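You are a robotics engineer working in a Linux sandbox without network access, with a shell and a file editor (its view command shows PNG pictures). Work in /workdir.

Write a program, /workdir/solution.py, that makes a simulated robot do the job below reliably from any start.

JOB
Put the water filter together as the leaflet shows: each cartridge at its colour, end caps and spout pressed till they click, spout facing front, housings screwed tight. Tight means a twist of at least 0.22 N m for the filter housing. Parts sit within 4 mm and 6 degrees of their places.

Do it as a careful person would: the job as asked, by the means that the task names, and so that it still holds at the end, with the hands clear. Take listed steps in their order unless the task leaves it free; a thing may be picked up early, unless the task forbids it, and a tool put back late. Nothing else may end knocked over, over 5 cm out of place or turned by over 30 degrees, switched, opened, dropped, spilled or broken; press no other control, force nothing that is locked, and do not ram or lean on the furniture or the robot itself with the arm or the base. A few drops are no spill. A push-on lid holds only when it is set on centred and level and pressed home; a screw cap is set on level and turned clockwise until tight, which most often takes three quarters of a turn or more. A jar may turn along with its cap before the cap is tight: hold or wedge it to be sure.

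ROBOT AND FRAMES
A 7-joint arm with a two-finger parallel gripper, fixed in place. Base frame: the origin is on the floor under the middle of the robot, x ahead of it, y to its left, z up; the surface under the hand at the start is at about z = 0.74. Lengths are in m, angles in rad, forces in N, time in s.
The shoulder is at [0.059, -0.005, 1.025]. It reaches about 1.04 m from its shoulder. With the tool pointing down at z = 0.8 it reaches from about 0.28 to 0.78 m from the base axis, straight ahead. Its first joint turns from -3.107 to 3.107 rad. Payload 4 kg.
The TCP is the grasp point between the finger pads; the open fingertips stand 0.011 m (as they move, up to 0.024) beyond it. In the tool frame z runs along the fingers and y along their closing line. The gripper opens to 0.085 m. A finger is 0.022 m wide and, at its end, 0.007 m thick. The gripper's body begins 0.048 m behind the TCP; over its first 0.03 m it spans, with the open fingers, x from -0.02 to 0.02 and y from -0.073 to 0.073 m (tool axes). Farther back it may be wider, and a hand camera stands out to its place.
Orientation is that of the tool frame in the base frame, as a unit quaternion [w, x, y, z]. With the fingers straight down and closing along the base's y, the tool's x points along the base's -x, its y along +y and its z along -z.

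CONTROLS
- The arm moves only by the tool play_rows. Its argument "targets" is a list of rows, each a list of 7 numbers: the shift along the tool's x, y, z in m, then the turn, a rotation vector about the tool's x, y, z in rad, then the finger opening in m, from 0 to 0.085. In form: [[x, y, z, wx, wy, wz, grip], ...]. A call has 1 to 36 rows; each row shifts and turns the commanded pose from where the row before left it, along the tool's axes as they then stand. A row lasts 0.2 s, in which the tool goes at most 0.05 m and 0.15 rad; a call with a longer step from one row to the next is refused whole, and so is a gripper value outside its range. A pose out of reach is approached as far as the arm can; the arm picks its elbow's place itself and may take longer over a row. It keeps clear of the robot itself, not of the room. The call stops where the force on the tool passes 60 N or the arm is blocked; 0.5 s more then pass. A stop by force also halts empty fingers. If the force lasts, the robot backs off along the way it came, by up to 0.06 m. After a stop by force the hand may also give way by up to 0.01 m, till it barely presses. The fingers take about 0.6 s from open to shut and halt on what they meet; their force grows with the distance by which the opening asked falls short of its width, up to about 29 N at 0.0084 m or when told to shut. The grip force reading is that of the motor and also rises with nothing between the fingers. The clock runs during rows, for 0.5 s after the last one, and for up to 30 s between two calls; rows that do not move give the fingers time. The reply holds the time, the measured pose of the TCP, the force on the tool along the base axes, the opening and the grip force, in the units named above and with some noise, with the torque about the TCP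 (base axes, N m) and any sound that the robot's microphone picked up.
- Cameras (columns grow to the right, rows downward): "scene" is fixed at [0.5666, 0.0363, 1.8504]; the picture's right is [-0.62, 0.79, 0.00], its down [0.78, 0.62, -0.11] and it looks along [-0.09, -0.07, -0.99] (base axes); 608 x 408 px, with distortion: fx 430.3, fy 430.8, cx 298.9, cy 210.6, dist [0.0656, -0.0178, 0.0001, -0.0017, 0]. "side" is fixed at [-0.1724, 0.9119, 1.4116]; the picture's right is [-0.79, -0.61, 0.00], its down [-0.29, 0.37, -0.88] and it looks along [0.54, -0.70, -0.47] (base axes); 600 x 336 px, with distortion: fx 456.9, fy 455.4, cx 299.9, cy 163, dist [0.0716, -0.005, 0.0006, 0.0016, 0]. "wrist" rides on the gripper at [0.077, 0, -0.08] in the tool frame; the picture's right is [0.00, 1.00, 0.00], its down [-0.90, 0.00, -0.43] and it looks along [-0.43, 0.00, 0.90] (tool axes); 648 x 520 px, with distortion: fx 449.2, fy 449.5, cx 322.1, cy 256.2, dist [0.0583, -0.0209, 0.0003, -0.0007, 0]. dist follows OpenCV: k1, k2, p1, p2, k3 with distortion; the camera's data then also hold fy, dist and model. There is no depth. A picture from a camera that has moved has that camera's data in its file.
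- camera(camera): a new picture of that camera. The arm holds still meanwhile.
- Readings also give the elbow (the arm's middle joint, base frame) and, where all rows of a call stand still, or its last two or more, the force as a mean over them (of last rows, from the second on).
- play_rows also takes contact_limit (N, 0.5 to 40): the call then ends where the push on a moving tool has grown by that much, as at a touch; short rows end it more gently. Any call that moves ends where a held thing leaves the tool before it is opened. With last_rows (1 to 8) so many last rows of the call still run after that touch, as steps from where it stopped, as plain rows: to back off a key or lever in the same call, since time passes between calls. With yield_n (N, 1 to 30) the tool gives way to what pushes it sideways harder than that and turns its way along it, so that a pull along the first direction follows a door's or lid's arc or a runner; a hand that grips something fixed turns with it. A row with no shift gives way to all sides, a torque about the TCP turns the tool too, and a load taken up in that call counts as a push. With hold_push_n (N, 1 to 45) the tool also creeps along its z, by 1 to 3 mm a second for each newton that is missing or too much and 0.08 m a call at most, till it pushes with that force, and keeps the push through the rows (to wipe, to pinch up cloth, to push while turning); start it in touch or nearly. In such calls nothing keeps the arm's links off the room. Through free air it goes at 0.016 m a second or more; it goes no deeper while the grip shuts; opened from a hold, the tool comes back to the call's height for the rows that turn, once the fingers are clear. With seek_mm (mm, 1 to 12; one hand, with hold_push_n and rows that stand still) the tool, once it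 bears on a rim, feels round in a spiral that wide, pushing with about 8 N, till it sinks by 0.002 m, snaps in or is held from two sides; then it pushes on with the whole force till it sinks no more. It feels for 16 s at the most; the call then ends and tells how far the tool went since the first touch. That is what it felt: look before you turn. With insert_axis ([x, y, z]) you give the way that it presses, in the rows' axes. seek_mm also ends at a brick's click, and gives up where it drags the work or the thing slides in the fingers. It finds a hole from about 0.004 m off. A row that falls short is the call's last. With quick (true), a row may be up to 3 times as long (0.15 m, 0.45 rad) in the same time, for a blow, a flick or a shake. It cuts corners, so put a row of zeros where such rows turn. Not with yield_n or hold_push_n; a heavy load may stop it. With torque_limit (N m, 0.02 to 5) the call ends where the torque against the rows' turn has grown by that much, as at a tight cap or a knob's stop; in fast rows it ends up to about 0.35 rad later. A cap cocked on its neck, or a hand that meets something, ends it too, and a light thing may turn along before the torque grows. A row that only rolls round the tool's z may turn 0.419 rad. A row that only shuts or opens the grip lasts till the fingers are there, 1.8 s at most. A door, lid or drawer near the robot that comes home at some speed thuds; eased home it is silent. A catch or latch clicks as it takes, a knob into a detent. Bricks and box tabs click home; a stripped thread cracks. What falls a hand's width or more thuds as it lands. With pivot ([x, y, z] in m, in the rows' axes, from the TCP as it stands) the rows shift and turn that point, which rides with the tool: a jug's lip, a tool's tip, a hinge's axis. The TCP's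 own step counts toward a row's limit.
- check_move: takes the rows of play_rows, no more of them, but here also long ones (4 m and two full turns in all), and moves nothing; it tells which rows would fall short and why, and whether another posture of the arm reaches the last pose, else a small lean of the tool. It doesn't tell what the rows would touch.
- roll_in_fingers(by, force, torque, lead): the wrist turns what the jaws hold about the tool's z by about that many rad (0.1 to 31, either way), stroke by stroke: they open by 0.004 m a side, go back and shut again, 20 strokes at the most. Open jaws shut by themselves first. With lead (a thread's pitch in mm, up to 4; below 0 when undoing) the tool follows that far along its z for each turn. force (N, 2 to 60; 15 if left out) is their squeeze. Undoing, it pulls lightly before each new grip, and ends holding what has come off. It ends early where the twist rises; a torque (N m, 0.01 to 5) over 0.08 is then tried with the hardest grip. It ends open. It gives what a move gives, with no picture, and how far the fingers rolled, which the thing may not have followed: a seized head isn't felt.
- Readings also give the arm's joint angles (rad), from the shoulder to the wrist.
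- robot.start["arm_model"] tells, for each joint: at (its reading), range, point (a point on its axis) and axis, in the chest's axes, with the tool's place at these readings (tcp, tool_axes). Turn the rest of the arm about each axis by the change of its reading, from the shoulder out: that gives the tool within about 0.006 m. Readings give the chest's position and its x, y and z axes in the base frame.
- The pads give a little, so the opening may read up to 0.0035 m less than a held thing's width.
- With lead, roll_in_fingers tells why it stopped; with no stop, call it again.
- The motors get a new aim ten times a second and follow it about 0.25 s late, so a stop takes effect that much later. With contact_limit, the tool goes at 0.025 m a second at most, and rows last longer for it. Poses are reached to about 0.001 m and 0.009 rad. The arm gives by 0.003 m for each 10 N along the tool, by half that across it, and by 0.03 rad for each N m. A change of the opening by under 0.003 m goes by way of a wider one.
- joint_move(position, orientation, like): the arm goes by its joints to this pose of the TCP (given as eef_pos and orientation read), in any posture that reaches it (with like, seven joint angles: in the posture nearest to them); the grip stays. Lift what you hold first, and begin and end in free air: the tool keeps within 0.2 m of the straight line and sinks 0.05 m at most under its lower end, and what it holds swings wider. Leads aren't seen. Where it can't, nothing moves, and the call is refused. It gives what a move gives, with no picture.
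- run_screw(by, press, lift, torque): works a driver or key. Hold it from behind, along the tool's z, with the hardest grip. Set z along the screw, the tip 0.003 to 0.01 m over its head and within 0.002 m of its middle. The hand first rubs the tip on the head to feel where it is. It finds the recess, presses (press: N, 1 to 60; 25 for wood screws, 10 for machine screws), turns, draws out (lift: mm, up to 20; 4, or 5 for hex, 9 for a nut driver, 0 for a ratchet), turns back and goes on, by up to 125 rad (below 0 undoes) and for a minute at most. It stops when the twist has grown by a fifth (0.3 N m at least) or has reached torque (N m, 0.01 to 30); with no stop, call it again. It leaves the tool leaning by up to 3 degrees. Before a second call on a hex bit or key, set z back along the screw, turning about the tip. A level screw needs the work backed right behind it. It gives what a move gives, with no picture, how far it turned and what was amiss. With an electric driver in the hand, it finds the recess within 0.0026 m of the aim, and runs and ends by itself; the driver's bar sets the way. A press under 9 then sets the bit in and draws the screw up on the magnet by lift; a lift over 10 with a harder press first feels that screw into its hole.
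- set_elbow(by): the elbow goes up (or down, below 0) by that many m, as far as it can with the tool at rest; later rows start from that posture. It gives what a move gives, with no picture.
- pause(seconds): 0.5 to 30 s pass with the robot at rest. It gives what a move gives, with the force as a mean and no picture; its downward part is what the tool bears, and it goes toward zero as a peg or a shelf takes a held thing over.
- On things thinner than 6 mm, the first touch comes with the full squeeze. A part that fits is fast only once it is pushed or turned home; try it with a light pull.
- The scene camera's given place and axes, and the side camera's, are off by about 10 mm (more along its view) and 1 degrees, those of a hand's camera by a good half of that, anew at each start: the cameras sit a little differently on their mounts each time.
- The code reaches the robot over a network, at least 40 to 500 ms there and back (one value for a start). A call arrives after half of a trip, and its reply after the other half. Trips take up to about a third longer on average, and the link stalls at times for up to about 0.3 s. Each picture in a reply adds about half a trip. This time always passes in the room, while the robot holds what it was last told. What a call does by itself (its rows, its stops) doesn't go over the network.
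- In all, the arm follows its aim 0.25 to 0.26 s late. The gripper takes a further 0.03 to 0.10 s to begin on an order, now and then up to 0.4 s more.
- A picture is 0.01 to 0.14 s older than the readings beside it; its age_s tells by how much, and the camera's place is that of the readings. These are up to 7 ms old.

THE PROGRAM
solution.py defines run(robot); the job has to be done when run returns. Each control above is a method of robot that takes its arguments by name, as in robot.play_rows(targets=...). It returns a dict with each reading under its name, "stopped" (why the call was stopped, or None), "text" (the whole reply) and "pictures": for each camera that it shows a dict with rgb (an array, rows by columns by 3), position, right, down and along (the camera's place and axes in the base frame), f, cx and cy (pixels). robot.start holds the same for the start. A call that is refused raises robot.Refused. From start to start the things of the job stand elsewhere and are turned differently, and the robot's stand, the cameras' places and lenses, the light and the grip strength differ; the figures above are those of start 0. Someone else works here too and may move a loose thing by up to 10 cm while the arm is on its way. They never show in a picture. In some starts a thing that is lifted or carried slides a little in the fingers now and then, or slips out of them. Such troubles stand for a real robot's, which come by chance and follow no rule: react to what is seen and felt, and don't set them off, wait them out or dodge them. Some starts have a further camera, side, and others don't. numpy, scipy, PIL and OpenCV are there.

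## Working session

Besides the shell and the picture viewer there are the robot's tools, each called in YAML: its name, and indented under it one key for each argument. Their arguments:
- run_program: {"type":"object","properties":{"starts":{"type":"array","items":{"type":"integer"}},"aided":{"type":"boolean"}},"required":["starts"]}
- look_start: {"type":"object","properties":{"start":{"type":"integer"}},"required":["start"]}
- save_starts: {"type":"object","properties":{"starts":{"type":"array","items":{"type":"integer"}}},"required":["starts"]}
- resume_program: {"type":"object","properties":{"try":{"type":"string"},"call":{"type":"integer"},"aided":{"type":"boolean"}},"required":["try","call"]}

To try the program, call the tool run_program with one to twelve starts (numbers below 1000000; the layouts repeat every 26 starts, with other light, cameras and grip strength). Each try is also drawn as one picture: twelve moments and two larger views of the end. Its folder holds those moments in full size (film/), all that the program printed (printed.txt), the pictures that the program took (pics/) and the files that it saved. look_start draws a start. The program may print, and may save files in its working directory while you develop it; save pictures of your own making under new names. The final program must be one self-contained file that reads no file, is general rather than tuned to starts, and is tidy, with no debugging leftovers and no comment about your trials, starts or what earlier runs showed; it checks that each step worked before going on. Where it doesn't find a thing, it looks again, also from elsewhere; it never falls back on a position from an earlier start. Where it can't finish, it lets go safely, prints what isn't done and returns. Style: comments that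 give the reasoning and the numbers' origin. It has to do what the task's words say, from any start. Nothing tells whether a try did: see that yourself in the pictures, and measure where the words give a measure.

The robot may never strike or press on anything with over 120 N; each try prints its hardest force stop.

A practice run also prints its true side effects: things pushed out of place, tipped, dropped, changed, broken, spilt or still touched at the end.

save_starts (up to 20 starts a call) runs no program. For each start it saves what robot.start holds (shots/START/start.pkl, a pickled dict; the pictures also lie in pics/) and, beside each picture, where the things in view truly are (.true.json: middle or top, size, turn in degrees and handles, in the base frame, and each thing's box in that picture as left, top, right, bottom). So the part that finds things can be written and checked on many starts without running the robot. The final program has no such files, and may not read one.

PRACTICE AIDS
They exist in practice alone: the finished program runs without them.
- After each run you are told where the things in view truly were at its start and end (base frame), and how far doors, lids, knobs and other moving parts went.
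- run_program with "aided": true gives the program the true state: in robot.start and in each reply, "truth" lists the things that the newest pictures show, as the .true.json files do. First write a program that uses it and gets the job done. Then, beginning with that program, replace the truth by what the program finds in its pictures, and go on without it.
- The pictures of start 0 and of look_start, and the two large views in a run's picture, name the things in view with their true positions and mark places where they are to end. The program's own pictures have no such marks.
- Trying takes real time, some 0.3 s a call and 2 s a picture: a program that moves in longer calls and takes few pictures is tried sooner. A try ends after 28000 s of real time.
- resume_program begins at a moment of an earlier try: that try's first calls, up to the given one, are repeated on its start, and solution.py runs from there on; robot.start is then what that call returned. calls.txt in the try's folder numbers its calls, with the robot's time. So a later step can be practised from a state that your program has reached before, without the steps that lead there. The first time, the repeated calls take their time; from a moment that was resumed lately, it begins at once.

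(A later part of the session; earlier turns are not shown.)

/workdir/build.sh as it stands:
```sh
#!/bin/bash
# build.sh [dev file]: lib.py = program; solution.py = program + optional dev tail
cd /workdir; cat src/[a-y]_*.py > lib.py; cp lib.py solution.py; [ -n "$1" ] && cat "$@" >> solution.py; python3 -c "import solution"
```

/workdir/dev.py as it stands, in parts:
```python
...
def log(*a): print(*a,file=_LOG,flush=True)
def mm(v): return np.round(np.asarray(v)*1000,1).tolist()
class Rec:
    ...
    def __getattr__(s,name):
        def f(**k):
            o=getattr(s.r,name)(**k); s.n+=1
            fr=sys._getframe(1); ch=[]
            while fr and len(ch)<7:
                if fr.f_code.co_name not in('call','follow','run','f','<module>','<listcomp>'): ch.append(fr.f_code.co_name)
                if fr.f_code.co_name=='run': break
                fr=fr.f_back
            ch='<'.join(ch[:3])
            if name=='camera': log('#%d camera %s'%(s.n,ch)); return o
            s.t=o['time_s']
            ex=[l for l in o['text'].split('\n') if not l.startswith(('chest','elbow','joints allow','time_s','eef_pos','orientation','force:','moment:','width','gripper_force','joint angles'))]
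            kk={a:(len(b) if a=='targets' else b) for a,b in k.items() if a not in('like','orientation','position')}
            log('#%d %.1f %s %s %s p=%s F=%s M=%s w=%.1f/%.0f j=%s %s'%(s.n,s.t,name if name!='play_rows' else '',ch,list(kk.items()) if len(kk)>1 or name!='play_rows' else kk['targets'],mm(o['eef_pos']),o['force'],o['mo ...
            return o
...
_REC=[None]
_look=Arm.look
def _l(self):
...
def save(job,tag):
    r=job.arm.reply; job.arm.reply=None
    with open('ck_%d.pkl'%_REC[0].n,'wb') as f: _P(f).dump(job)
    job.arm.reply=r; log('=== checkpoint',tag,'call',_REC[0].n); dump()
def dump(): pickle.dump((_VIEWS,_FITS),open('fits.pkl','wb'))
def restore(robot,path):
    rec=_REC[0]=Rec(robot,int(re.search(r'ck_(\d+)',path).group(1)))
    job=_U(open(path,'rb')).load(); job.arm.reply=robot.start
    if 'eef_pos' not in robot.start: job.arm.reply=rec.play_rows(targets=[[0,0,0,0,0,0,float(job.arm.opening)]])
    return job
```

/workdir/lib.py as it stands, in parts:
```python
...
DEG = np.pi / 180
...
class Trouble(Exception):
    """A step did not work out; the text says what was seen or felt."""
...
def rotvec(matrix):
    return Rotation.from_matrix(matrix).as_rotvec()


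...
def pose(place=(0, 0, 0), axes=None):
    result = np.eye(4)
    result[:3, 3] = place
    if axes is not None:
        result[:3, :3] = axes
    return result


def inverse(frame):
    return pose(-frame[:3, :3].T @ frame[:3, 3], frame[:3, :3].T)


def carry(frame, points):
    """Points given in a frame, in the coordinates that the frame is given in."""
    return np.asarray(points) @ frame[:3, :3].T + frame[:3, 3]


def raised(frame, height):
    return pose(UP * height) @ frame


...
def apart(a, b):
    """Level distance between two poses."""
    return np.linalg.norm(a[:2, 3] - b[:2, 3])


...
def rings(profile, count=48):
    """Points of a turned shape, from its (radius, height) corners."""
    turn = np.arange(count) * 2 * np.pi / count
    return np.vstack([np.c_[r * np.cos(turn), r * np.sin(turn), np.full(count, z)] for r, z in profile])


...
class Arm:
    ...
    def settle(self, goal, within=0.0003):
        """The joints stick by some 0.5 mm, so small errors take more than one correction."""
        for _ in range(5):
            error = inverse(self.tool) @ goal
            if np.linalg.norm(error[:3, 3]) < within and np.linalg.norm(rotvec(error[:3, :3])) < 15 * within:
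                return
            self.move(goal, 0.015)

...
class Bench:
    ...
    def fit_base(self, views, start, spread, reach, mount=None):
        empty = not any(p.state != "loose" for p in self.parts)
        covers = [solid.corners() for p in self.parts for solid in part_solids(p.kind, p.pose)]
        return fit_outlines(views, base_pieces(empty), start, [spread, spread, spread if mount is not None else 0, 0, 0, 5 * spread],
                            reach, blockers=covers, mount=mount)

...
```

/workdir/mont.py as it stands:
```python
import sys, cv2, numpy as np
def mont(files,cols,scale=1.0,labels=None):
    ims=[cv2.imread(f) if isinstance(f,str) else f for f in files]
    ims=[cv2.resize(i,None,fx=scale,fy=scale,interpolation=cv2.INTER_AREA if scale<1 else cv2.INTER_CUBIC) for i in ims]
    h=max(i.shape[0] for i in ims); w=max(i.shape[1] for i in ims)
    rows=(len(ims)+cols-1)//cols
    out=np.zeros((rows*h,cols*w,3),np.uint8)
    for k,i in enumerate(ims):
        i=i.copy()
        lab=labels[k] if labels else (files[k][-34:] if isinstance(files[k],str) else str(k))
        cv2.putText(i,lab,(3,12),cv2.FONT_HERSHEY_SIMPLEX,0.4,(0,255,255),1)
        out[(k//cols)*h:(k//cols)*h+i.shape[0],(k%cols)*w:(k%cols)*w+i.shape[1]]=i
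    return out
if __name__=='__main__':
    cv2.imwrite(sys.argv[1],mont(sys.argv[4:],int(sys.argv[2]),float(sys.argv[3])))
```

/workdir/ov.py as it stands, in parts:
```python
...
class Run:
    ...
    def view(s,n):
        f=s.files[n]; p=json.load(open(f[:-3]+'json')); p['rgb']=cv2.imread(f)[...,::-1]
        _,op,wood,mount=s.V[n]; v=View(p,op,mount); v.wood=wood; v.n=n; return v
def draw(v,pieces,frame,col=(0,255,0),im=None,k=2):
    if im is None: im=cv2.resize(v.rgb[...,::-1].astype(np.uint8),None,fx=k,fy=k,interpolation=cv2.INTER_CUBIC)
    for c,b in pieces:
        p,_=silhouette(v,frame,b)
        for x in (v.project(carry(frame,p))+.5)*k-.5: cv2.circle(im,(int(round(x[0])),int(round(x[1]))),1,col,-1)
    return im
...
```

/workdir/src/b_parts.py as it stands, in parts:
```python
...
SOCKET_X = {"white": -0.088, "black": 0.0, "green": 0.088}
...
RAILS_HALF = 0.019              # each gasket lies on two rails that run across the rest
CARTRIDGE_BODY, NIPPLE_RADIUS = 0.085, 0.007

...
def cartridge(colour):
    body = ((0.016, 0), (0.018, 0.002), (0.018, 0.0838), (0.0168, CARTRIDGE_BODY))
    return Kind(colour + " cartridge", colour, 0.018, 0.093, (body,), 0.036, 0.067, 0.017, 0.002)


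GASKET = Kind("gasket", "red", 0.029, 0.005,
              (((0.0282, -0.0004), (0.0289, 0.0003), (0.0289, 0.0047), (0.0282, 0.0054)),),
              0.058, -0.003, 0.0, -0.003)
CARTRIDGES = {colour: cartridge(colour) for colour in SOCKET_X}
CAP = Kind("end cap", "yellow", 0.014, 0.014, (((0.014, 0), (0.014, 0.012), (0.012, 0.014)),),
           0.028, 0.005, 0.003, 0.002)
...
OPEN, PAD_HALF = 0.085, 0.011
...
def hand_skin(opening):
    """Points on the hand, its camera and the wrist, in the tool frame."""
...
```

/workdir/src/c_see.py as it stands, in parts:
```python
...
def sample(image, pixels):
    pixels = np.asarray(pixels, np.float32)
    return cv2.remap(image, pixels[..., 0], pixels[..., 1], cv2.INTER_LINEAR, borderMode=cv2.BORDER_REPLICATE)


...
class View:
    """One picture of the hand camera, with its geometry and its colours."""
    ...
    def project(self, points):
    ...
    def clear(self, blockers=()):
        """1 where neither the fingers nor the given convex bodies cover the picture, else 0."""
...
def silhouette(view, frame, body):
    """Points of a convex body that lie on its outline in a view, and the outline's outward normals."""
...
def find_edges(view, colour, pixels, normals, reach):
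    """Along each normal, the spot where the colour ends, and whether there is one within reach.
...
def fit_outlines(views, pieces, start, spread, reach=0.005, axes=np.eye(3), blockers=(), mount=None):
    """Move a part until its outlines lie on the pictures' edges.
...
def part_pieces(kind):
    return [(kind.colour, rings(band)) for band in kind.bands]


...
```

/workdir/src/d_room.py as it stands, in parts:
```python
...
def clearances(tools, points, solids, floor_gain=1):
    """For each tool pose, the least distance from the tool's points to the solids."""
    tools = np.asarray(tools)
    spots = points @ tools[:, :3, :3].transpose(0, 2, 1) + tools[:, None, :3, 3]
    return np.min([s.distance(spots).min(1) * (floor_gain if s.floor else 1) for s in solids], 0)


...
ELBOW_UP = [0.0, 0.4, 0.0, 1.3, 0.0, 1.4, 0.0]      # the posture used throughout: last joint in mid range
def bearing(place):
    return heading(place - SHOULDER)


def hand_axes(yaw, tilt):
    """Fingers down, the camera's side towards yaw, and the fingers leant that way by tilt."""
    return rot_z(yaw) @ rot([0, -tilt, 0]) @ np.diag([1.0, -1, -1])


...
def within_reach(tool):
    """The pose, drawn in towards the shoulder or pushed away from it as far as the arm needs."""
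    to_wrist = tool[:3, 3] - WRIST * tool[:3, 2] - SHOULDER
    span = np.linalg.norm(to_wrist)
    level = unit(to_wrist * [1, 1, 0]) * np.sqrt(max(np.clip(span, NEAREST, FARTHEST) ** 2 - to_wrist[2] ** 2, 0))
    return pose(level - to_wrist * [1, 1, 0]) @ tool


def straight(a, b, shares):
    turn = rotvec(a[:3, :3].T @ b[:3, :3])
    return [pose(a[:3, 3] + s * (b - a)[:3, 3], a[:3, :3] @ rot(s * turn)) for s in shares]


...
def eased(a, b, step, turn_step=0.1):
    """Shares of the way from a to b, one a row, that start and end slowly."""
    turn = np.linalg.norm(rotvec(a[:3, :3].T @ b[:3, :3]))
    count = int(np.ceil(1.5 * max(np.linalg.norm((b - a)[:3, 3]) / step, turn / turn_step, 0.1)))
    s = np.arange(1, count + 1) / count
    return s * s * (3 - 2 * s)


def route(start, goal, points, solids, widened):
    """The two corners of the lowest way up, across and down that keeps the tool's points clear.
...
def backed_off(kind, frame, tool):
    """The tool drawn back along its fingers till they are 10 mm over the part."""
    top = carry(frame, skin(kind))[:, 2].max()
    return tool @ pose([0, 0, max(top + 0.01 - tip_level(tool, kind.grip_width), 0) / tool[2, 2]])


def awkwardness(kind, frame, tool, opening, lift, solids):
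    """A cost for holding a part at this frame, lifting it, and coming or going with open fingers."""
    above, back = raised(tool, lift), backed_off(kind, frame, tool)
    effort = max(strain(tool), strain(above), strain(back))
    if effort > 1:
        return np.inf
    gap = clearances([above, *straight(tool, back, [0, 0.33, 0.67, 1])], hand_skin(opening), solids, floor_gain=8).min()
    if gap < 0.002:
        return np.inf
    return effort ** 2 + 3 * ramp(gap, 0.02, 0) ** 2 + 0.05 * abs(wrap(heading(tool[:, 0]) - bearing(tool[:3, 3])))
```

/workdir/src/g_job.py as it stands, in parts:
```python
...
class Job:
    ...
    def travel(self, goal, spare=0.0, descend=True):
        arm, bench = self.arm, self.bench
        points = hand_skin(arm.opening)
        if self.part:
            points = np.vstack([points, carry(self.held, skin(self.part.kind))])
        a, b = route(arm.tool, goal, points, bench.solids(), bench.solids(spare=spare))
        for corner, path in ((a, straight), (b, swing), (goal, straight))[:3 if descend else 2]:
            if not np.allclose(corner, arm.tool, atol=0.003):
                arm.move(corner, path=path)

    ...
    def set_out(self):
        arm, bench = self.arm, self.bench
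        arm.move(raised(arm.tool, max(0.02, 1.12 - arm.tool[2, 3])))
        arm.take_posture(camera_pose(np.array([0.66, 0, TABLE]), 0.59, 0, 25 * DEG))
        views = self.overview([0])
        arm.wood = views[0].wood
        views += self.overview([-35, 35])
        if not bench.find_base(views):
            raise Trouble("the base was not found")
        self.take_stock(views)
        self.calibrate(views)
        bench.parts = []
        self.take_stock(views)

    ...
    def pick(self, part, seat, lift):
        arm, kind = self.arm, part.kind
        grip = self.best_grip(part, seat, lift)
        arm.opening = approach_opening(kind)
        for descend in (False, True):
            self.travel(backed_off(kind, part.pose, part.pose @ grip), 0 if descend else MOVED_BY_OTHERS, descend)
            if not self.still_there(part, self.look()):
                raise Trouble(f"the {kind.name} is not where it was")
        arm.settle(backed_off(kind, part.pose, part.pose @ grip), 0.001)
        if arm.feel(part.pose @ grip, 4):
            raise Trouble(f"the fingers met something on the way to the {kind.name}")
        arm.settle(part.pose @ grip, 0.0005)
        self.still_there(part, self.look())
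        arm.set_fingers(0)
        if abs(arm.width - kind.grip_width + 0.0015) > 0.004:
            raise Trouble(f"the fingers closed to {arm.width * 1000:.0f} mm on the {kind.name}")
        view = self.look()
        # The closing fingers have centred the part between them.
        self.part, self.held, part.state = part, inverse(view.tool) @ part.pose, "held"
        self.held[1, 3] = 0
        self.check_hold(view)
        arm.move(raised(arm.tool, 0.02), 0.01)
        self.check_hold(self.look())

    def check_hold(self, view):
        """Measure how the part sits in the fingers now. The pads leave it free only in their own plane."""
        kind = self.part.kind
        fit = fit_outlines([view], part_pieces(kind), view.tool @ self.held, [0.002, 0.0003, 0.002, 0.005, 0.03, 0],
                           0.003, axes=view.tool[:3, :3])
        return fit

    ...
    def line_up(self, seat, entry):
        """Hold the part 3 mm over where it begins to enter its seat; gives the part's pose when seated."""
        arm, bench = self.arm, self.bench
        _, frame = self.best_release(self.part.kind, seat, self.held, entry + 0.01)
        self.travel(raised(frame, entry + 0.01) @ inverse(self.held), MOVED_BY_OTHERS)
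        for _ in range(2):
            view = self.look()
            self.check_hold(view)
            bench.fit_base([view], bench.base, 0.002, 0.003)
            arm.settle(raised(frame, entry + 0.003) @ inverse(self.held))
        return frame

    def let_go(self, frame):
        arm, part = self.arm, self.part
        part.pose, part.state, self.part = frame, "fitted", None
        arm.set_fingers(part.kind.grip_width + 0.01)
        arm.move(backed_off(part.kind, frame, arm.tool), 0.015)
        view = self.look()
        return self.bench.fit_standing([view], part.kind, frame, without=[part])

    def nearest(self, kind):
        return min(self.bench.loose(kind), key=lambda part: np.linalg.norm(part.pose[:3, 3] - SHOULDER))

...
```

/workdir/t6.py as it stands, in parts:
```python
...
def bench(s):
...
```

View /workdir/v/a.png

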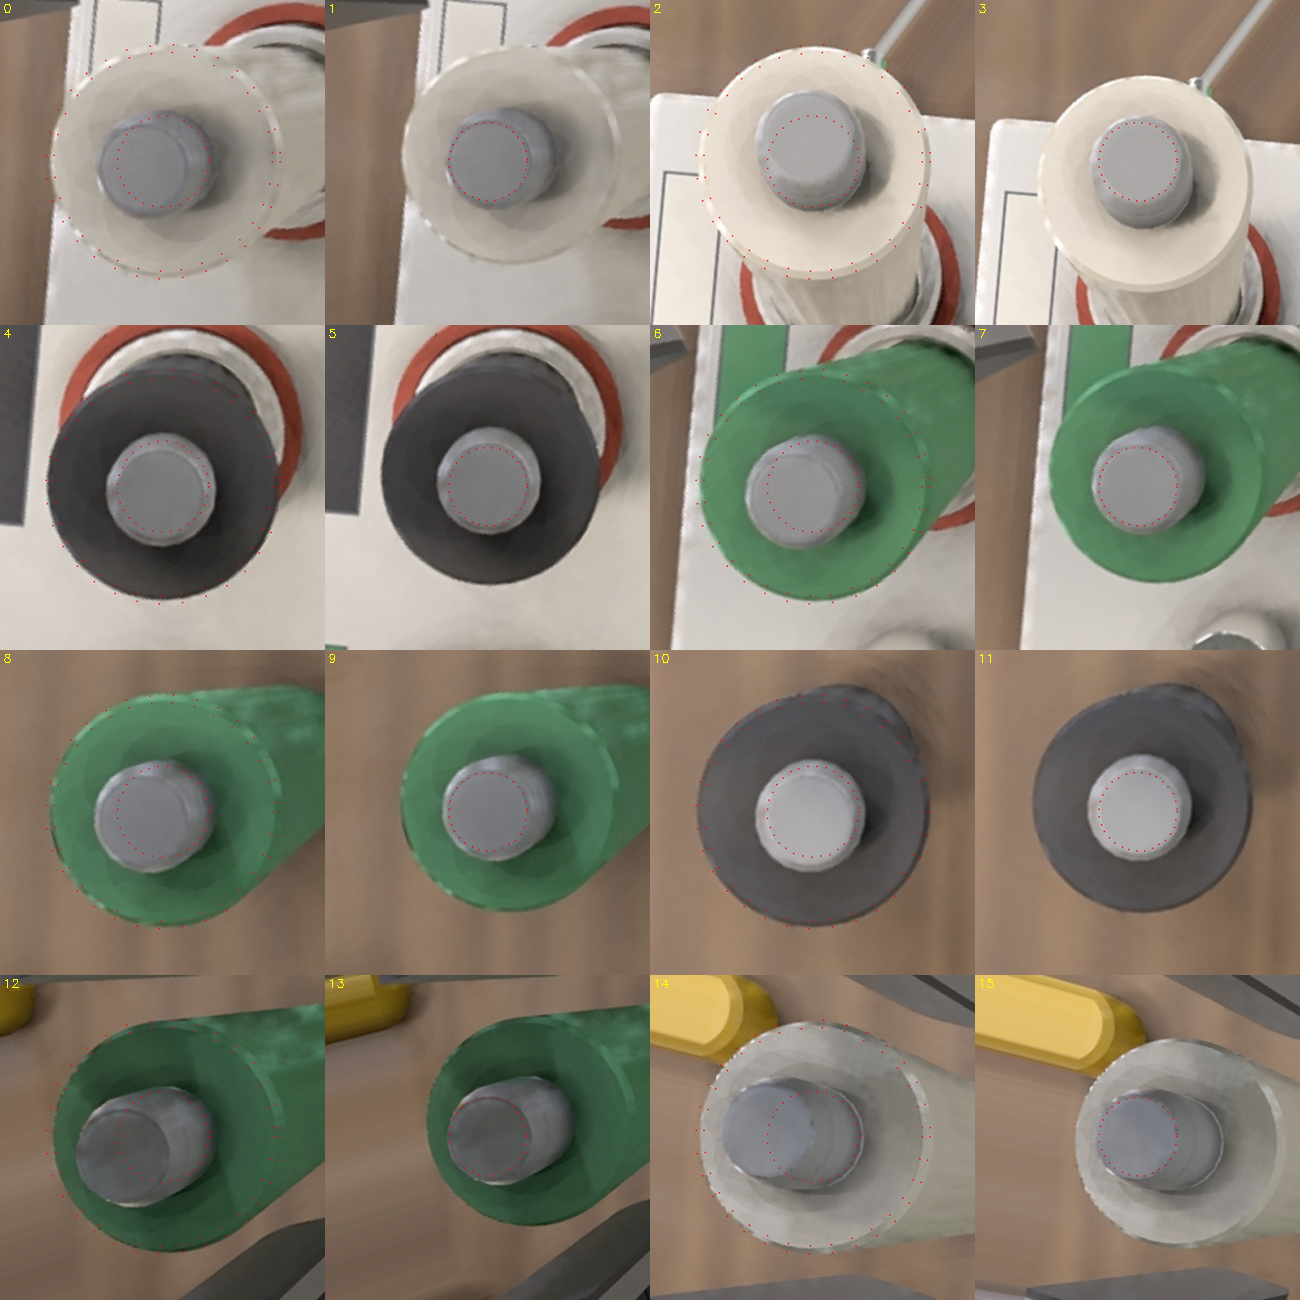

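```bash
cd /workdir && cat > prof.py <<'E'
from ov import *
np.set_printoptions(precision=2,suppress=True,linewidth=200)
def fit_profile(obs,make,p0,sig,frames_free=(0,1),it=4,reach=3):
    """obs: [(view,frame,blockers)], make(p)->pieces. returns p and frame shifts"""
    p0=np.array(p0,float); nf=len(frames_free); x=np.zeros(len(p0)+nf*len(obs))
    def fr(x,i):
        d=np.zeros(3); d[list(frames_free)]=x[len(p0)+nf*i:len(p0)+nf*(i+1)]*.001; return pose(d)@obs[i][1]
    for k in range(it):
        F=[]
        for i,(v,f,bl) in enumerate(obs):
            m=v.clear(bl)
            for j,(c,b) in enumerate(make(p0+x[:len(p0)]*.001)):
                pts,n=silhouette(v,fr(x,i),b); px=v.project(carry(fr(x,i),pts)); ok=sample(m,px[None])[0]>.5
                if not ok.any(): continue
                e,g=find_edges(v,c,px[ok],n[ok],reach); F.append((i,j,e[g],n[ok][g]))
        def res(x):
            P=make(p0+x[:len(p0)]*.001); out=[]
            for i,j,e,n in F:
                px=obs[i][0].project(carry(fr(x,i),P[j][1])); out.append((px@n.T).max(0)-(e*n).sum(1))
            return np.concatenate(out+[x[:len(p0)]*.001/sig])
        r=least_squares(res,x,loss='cauchy',f_scale=.5,diff_step=None,x_scale=1); x=r.x
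    print('profile mm',(p0+x[:len(p0)]*.001)*1000,'rms',np.sqrt(np.median(r.fun**2)),'n',len(r.fun)); print(x[len(p0):].reshape(-1,nf).T)
    return p0+x[:len(p0)]*.001
if __name__=='__main__':
    R=Run('007')
    obs=[(R.view(n),pose([*P,.768 if P[0]<.6 else .74]),()) for n,c,P in ((158,'w',[.5845,.158]),(183,'w',[.5845,.158]),(193,'b',[.577,.0705]),(228,'g',[.5698,-.018]),(198,'g',[.7167,.2871]),(163,'b',[.6582,.5127]),(204,'g',[.7167,.2871]),(134,'w',[.6786,.361]),(169,'b',[.6582,.5127]),(127,'w',[.6786,.361]))]
    fit_profile(obs,lambda p:[('any',rings([(p[0],.085),(p[1],p[2]),(p[3],p[4])]))],[.007,.008,.089,.0062,.093],.001)
    mk=lambda c:(lambda p:[(c,rings([(p[0],0),(p[1],p[2]),(p[1],p[3]),(p[4],.085)]))])
    for c,ns,P in (('white',(124,127,134),[.6786,.361]),('black',(160,163,169),[.6582,.5127]),('green',(196,198,204,127,124),[.7167,.2871])):
        fit_profile([(R.view(n),pose([*P,.74]),()) for n in ns],mk(c),[.016,.018,.002,.0838,.0168],.001)
    fit_profile([(R.view(f['views'][0]),f['fit'],()) for f in [R.fits[i] for i in (3,4,5,14,15,16)]],lambda p:[('red',rings([(p[0],p[1]),(p[2],p[3]),(p[2],p[4]),(p[0],p[5])]))],[.0282,-.0004,.0289,.0003,.0047,.0054],.001)
    fit_profile([(R.view(n),pose([.7116,.4165,.74]),()) for n in (124,127,134,136,138)],lambda p:[('yellow',rings([(p[0],0),(p[0],p[1]),(p[2],p[3])]))],[.014,.012,.012,.014],.001)
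E
python3 prof.py
```

```text
profile mm [ 6.41  7.94 87.61  7.85 92.52] rms 0.2888135303409976 n 1244
[[ 1.19  0.39  0.05  0.56  0.57  0.07  1.18  1.26  0.43  1.59]
 [ 0.26 -0.68  0.48  0.39  0.18  0.24  0.13 -0.21  0.66 -0.19]]
profile mm [16.   17.89  5.11 85.05 16.8 ] rms 0.1496568445349169 n 455
[[ 0.39  0.87  0.53]
 [-0.01 -0.17 -0.08]]
profile mm [16.   18.    1.99 84.41 16.8 ] rms 0.11761736564670855 n 455
[[0.21 0.02 0.09]
 [0.35 0.11 0.2 ]]
profile mm [16.   17.91  4.02 84.73 16.8 ] rms 0.16895504685911078 n 755
[[ 0.38  0.39  0.72  0.79  0.42]
 [ 0.11  0.15 -0.05  0.2   0.05]]
profile mm [28.19 -0.3  28.73  0.72  5.49  5.46] rms 0.21157323088066676 n 906
[[0.17 0.23 0.25 0.12 0.2  0.21]
 [0.37 0.45 0.45 0.31 0.43 0.46]]
profile mm [13.98 11.92 12.   14.  ] rms 0.16249310066496037 n 693
[[0.09 0.42 0.05 0.06 0.25]
 [0.39 0.09 0.49 0.53 0.61]]
```

```bash
cd /workdir && cat > t9.py <<'E'
from prof import *
R=Run('007')
obs=[(R.view(n),pose([*P,.768 if P[0]<.6 else .74]),()) for n,c,P in ((193,'b',[.577,.0708]),(228,'g',[.5698,-.018]),(198,'g',[.7171,.2872]),(163,'b',[.6582,.5128]),(204,'g',[.7174,.2871]),(134,'w',[.6791,.361]),(169,'b',[.6583,.5129]),(127,'w',[.6792,.3609]))]
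for p0 in ([.0076,.008,.0895,.0064,.093],[.008,.008,.091,.0064,.093]):
    p=fit_profile(obs,lambda p:[('any',rings([(p[0],.085),(p[1],p[2]),(p[3],p[4])]))],p0,.0002,reach=2.5)
ims=[]
for v,F,_ in obs:
    im=draw(v,[('any',rings([(p[0],.085),(p[1],p[2]),(p[3],p[4])]))],F,k=3); c=(v.project(carry(F,[0,0,.089]))*3).astype(int)
    im=(255*(im/255)**.7).astype(np.uint8)
    ims.append(cv2.getRectSubPix(im,(380,380),(float(c[0]),float(c[1]))))
cv2.imwrite('v/a.png',mont(ims,4,1))
E
python3 t9.py
```

```text
profile mm [ 8.07  8.1  89.89  7.11 92.04] rms 0.2154561736738856 n 991
[[-0.07 -0.27 -0.73 -0.1  -0.78 -0.87 -0.34  0.03]
 [-0.21 -0.14 -0.31 -0.21 -0.39  0.02 -0.47 -0.02]]
profile mm [ 8.05  8.06 90.22  7.13 92.02] rms 0.20336521762641682 n 990
[[-0.06 -0.19 -0.64 -0.08 -0.78 -0.86 -0.33  0.14]
 [-0.18 -0.09 -0.26 -0.18 -0.39  0.01 -0.46  0.02]]
```

View /workdir/v/a.png

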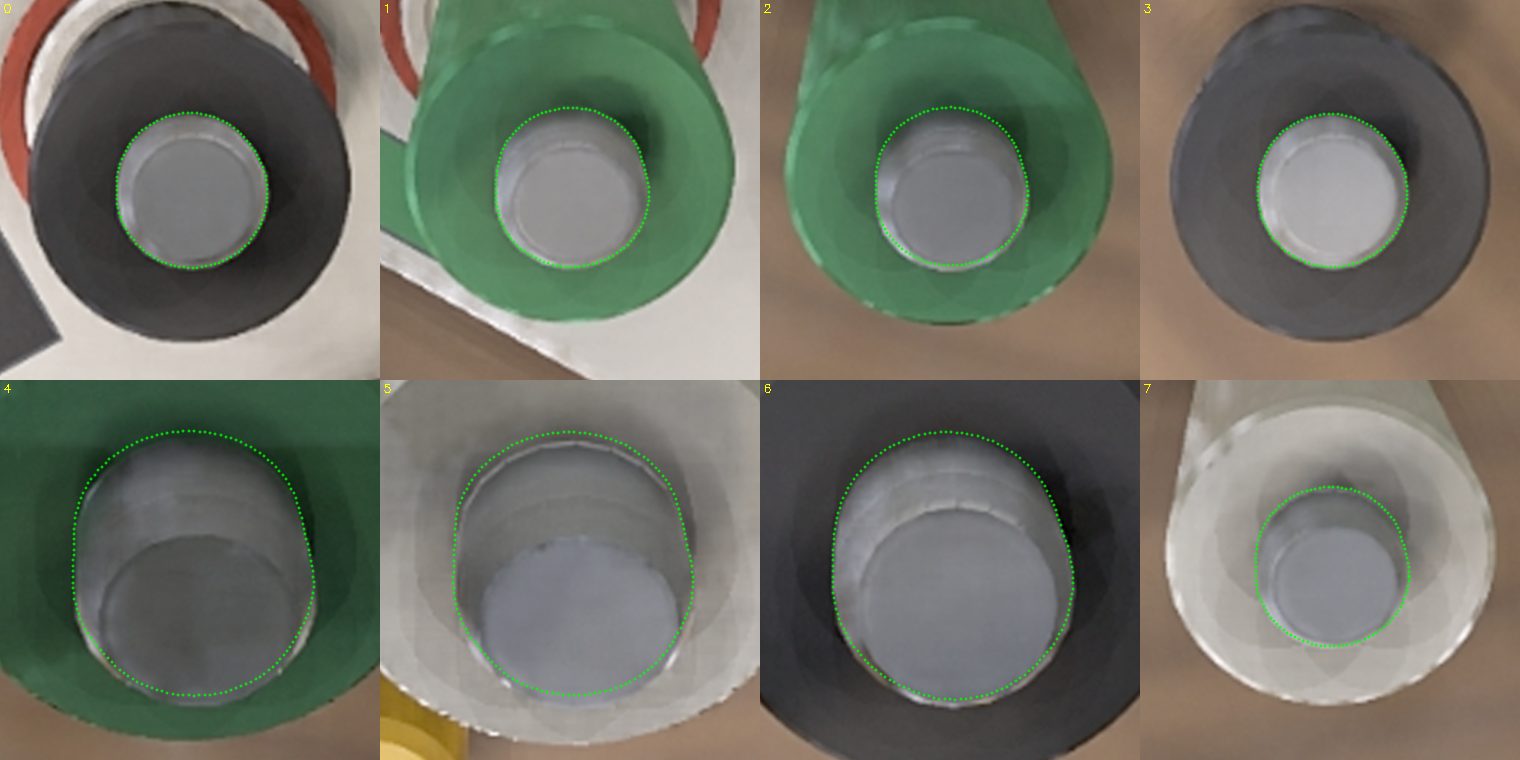

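```bash
cd /workdir && python3 - <<'E'
s=open('src/b_parts.py').read()
s=s.replace("CARTRIDGE_BODY, NIPPLE_RADIUS = 0.085, 0.007","CARTRIDGE_BODY = 0.085\nNIPPLE = ((0.008, CARTRIDGE_BODY), (0.008, 0.091), (0.0065, 0.093))")
s=s.replace("body = ((0.016, 0), (0.018, 0.002), (0.018, 0.0838), (0.0168, CARTRIDGE_BODY))","body = ((0.016, 0), (0.018, 0.002), (0.018, 0.0844), (0.0172, CARTRIDGE_BODY))")
s=s.replace("(((0.0282, -0.0004), (0.0289, 0.0003), (0.0289, 0.0047), (0.0282, 0.0054)),)","(((0.0282, -0.0003), (0.0288, 0.0005), (0.0288, 0.0052), (0.0282, 0.0055)),)")
open('src/b_parts.py','w').write(s)

s=open('src/c_see.py').read()
s=s.replace('''    return [(kind.colour, rings(band)) for band in kind.bands]
''','''    nipple = [("any", rings(NIPPLE))] if kind in CARTRIDGES.values() else []
    return [(kind.colour, rings(band)) for band in kind.bands] + nipple
''')
open('src/c_see.py','w').write(s)

s=open('src/d_room.py').read()
s=s.replace('''    gap = clearances([above, *straight(tool, back, [0, 0.33, 0.67, 1])], hand_skin(opening), solids, floor_gain=8).min()
''','''    points = np.vstack([hand_skin(opening), hand_skin(kind.grip_width)])      # closing fingers grow longer
    gap = clearances([above, *straight(tool, back, [0, 0.33, 0.67, 1])], points, solids, floor_gain=8).min()
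''')
open('src/d_room.py','w').write(s)
E
cat > src/e_arm.py <<'E'


# ---------------------------------------------------------------- the arm

class Arm:
    """Moves in absolute poses, and pictures of the hand camera.

    Rows count from the commanded pose, and the joints stick some 0.5 mm to either side of it. Correcting
    from the readings would only hunt to and fro, so the commanded pose is kept track of instead.
    """

    def __init__(self, robot):
        self.robot, self.reply = robot, robot.start
        self.aim = self.reading         # the commanded pose, in the readings' terms
        self.bias = np.eye(4)           # from a pose as read to the pose that the camera tells
        self.opening = OPEN             # as last ordered
        self.mount = np.zeros(6)        # shift and turn of the camera from its nominal seat
        self.wood = None

    @property
    def reading(self):
        w, x, y, z = self.reply["orientation"]
        return pose(self.reply["eef_pos"], Rotation.from_quat([x, y, z, w]).as_matrix())

    @property
    def tool(self):
        return self.reading @ self.bias

    @property
    def ordered(self):
        return self.aim @ self.bias

    @property
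    def width(self):
        return self.reply["width"]

    def call(self, control, **arguments):
        """Use one of the robot's controls; gives why it stopped, if it did."""
        self.reply = getattr(self.robot, control)(**arguments)
        return self.reply["stopped"]

    def follow(self, poses, **options):
        """Play a row for each pose; gives why that stopped, if it did."""
        for first in range(0, len(poses), 36):
            chain = [self.aim] + [p @ inverse(self.bias) for p in poses[first:first + 36]]
            steps = [inverse(a) @ b for a, b in zip(chain, chain[1:])]
            rows = [[*map(float, step[:3, 3]), *map(float, rotvec(step[:3, :3])), float(self.opening)] for step in steps]
            stopped = self.call("play_rows", targets=rows, **options)
            self.aim = chain[-1]
            if stopped:
                # After a stop the commanded pose lies on the rows' line, as far along as the tool got.
                way = [p for a, b in zip(chain, chain[1:]) for p in straight(a, b, np.linspace(0, 1, 16))]
                self.aim = min(way, key=lambda p: np.linalg.norm((p - self.reading)[:3, 3]))
                return stopped
        return None

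    def move(self, goal, step=0.035, path=straight):
        """Go through free air, by at most this step a row."""
        start = self.ordered
        stopped = self.follow([within_reach(p) for p in path(start, goal, eased(start, goal, step))])
        if stopped:
            raise Trouble(f"a move was stopped: {stopped}")

    def feel(self, goal, limit):
        """Go straight and slowly, till the push has grown by the limit; tells whether it did."""
        start = self.ordered
        count = int(np.linalg.norm((goal - start)[:3, 3]) / 0.003) + 1
        return bool(self.follow(straight(start, goal, np.arange(1, count + 1) / count), contact_limit=limit))

    def hold_still(self, rows=2, **options):
        return self.follow([self.ordered] * rows, **options)

    def set_fingers(self, opening):
        self.opening = min(opening, OPEN)
        self.hold_still(1)

    def look(self):
        picture = self.robot.camera(camera="wrist")["pictures"]["wrist"]
        view = View(picture, self.width, self.mount, self.wood)
        self.bias = inverse(self.reading) @ view.tool
        return view

    def take_posture(self, goal):
        x, y, z, w = Rotation.from_matrix(goal[:3, :3]).as_quat().tolist()
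        like = [bearing(goal[:3, 3]), *ELBOW_UP[1:]]
        self.call("joint_move", position=goal[:3, 3].tolist(), orientation=[w, x, y, z], like=like)
        self.aim = goal
E
python3 - <<'E'
s=open('/workdir/src/g_job.py').read()
s=s.replace("a, b = route(arm.tool, goal,","a, b = route(arm.ordered, goal,").replace("if not np.allclose(corner, arm.tool, atol=0.003):","if not np.allclose(corner, arm.ordered, atol=0.001):")
a=s.index("        arm.settle(backed_off(kind, part.pose, part.pose @ grip), 0.001)"); b=s.index("    def check_hold")
s=s[:a]+'''        if apart(arm.ordered, backed_off(kind, part.pose, part.pose @ grip)) > 0.002:
            arm.move(backed_off(kind, part.pose, part.pose @ grip))
        if arm.feel(part.pose @ grip, 4):
            raise Trouble(f"the fingers met something on the way to the {kind.name}")
        arm.set_fingers(0)
        if abs(arm.width - kind.grip_width) > 0.004:
            raise Trouble(f"the fingers closed to {arm.width * 1000:.0f} mm on the {kind.name}")
        # The closing fingers have centred the part between them.
        self.part, self.held, part.state = part, inverse(arm.tool) @ part.pose, "held"
        self.held[1, 3] = 0
        arm.move(raised(arm.ordered, 0.02), 0.01)
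        self.check_hold(self.look())

'''+s[b:]
s=s.replace('''        for _ in range(2):
            view = self.look()
            self.check_hold(view)
            bench.fit_base([view], bench.base, 0.002, 0.003)
            arm.settle(raised(frame, entry + 0.003) @ inverse(self.held))
''','''        view = self.look()
        self.check_hold(view)
        bench.fit_base([view], bench.base, 0.002, 0.003)
        arm.move(raised(frame, entry + 0.003) @ inverse(self.held), 0.005)
''')
s=s.replace("arm.move(backed_off(part.kind, frame, arm.tool), 0.015)","arm.move(backed_off(part.kind, frame, arm.ordered), 0.015)")
s=s.replace("arm.move(raised(arm.tool, max(0.02, 1.12 - arm.tool[2, 3])))","arm.move(raised(arm.ordered, max(0.02, 1.12 - arm.tool[2, 3])))")
open('/workdir/src/g_job.py','w').write(s)
s=open('/workdir/dev.py').read()
s=s.replace("_look=Arm.look",'''_follow=Arm.follow
def _f(self,poses,**o):
    r=_follow(self,poses,**o); d=inverse(self.aim)@self.reading
    log('   off',mm((self.reading-self.aim)[:3,3]),mm(rotvec(d[:3,:3]))); return r
Arm.follow=_f
_look=Arm.look''').replace("'call','follow',","'call','follow','_f','_l',")
open('/workdir/dev.py','w').write(s)
E
cat > exp.py <<'E'
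def run(robot):
    job=restore(robot,'/workdir/runs/007_start1/ck_228.pkl'); arm,bench=job.arm,job.bench
    try:
        arm.aim=arm.reading
        arm.move(raised(arm.ordered,.12)); arm.take_posture(pose([.55,.05,1.03],hand_axes(0,0)))
        for colour,mode in zip(SOCKET_X,(0,1,2)):
            cart=[p for p in bench.parts if p.kind is CARTRIDGES[colour]][0]
            job.travel(raised(pose(cart.pose[:3,3],hand_axes(0,15*DEG)),.13)); v=job.look()
            f=fit_outlines([v],[('any',rings(NIPPLE))],cart.pose,[.002,.002,0,0,0,0],.002); cart.pose=f.pose
            seat=raised(cart.pose,.085)
            job.pick(job.nearest(CAP),seat,.018)
            frame=job.line_up(seat,.008)
            save(job,'cap above')
            def dz(): log('   cap off seat',mm((arm.tool@job.held-frame)[:3,3]))
            arm.feel(raised(frame,-.003)@inverse(job.held),4); dz()
            job.check_hold(job.look())
            if mode==0:
                for i in range(5):
                    arm.move(raised(arm.ordered,-.0015)); dz()
                    if arm.reply['force'][2]>24: break
            elif mode==1:
                arm.feel(raised(frame,-.012)@inverse(job.held),25); dz()
            else:
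                arm.hold_still(10,hold_push_n=22); dz(); arm.aim=arm.reading
            job.check_hold(job.look())
            arm.move(raised(arm.ordered,max(0,(arm.tool-arm.ordered)[2,3]))); dz()
            job.let_go(frame); save(job,'cap')
    except Exception:
        import traceback; traceback.print_exc()
    dump()
E
./build.sh dev.py exp.py
```

```text
(no output)
```

resume_program:
  try: "007_start1"
  call: 228
  aided: true

```text
start 1: the program ran to its end; ended at 423 s after 83 calls; force stops 0; side effects: none; picture: runs/008_start1/film.png
truly, at the start (base frame, m): water filter base middle [0.576, 0.058, 0.763], turned -95.0 degrees; housing gasket middle [0.44, 0.494, 0.758], turned -72.0 degrees; sediment cartridge middle [0.678, 0.361, 0.786], turned -88.0 degrees; housing gasket middle [0.466, 0.413, 0.758], turned -72.0 degrees; carbon cartridge middle [0.658, 0.513, 0.786], turned -98.0 degrees; housing gasket middle [0.493, 0.332, 0.758], turned -72.0 degrees; mineral cartridge middle [0.717, 0.287, 0.786], turned -117.0 degrees; cartridge end cap middle [0.712, 0.416, 0.747], turned -95.0 degrees; filter housing middle [0.447, -0.178, 0.795], turned -80.0 degrees; cartridge end cap middle [0.589, 0.406, 0.747], turned -104.0 degrees; filter housing middle [0.589, -0.3, 0.795], turned -71.0 degrees; cartridge end cap middle [0.601, 0.307, 0.747], turned -99.0 degrees; filter housing middle [0.561, -0.17, 0.795], turned -120.0 degrees; filter spout middle [0.707, -0.327, 0.831], turned -126.0 degrees; water filter leaflet middle [0.81, -0.012, 0.873], turned -77.0 degrees; spout block middle [0.719, -0.336, 0.752], turned -126.0 degrees
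truly, at the end (base frame, m): water filter base middle [0.576, 0.058, 0.763], turned -95.0 degrees; housing gasket middle [0.57, -0.018, 0.77], turned -166.0 degrees; sediment cartridge middle [0.585, 0.158, 0.814], turned -63.0 degrees; housing gasket middle [0.577, 0.07, 0.77], turned -91.0 degrees; carbon cartridge middle [0.577, 0.07, 0.814], turned -93.0 degrees; housing gasket middle [0.585, 0.158, 0.77], turned -121.0 degrees; mineral cartridge middle [0.569, -0.018, 0.814], turned -116.0 degrees; cartridge end cap middle [0.569, -0.018, 0.86], turned -133.0 degrees; filter housing middle [0.447, -0.178, 0.795], turned -80.0 degrees; cartridge end cap middle [0.577, 0.07, 0.86], turned -147.0 degrees; filter housing middle [0.589, -0.3, 0.795], turned -71.0 degrees; cartridge end cap middle [0.585, 0.158, 0.86], turned -118.0 degrees; filter housing middle [0.561, -0.17, 0.795], turned -120.0 degrees; filter spout middle [0.707, -0.327, 0.831], turned -126.0 degrees; water filter leaflet middle [0.81, -0.012, 0.873], turned -77.0 degrees; spout block middle [0.719, -0.336, 0.752], turned -126.0 degrees
```

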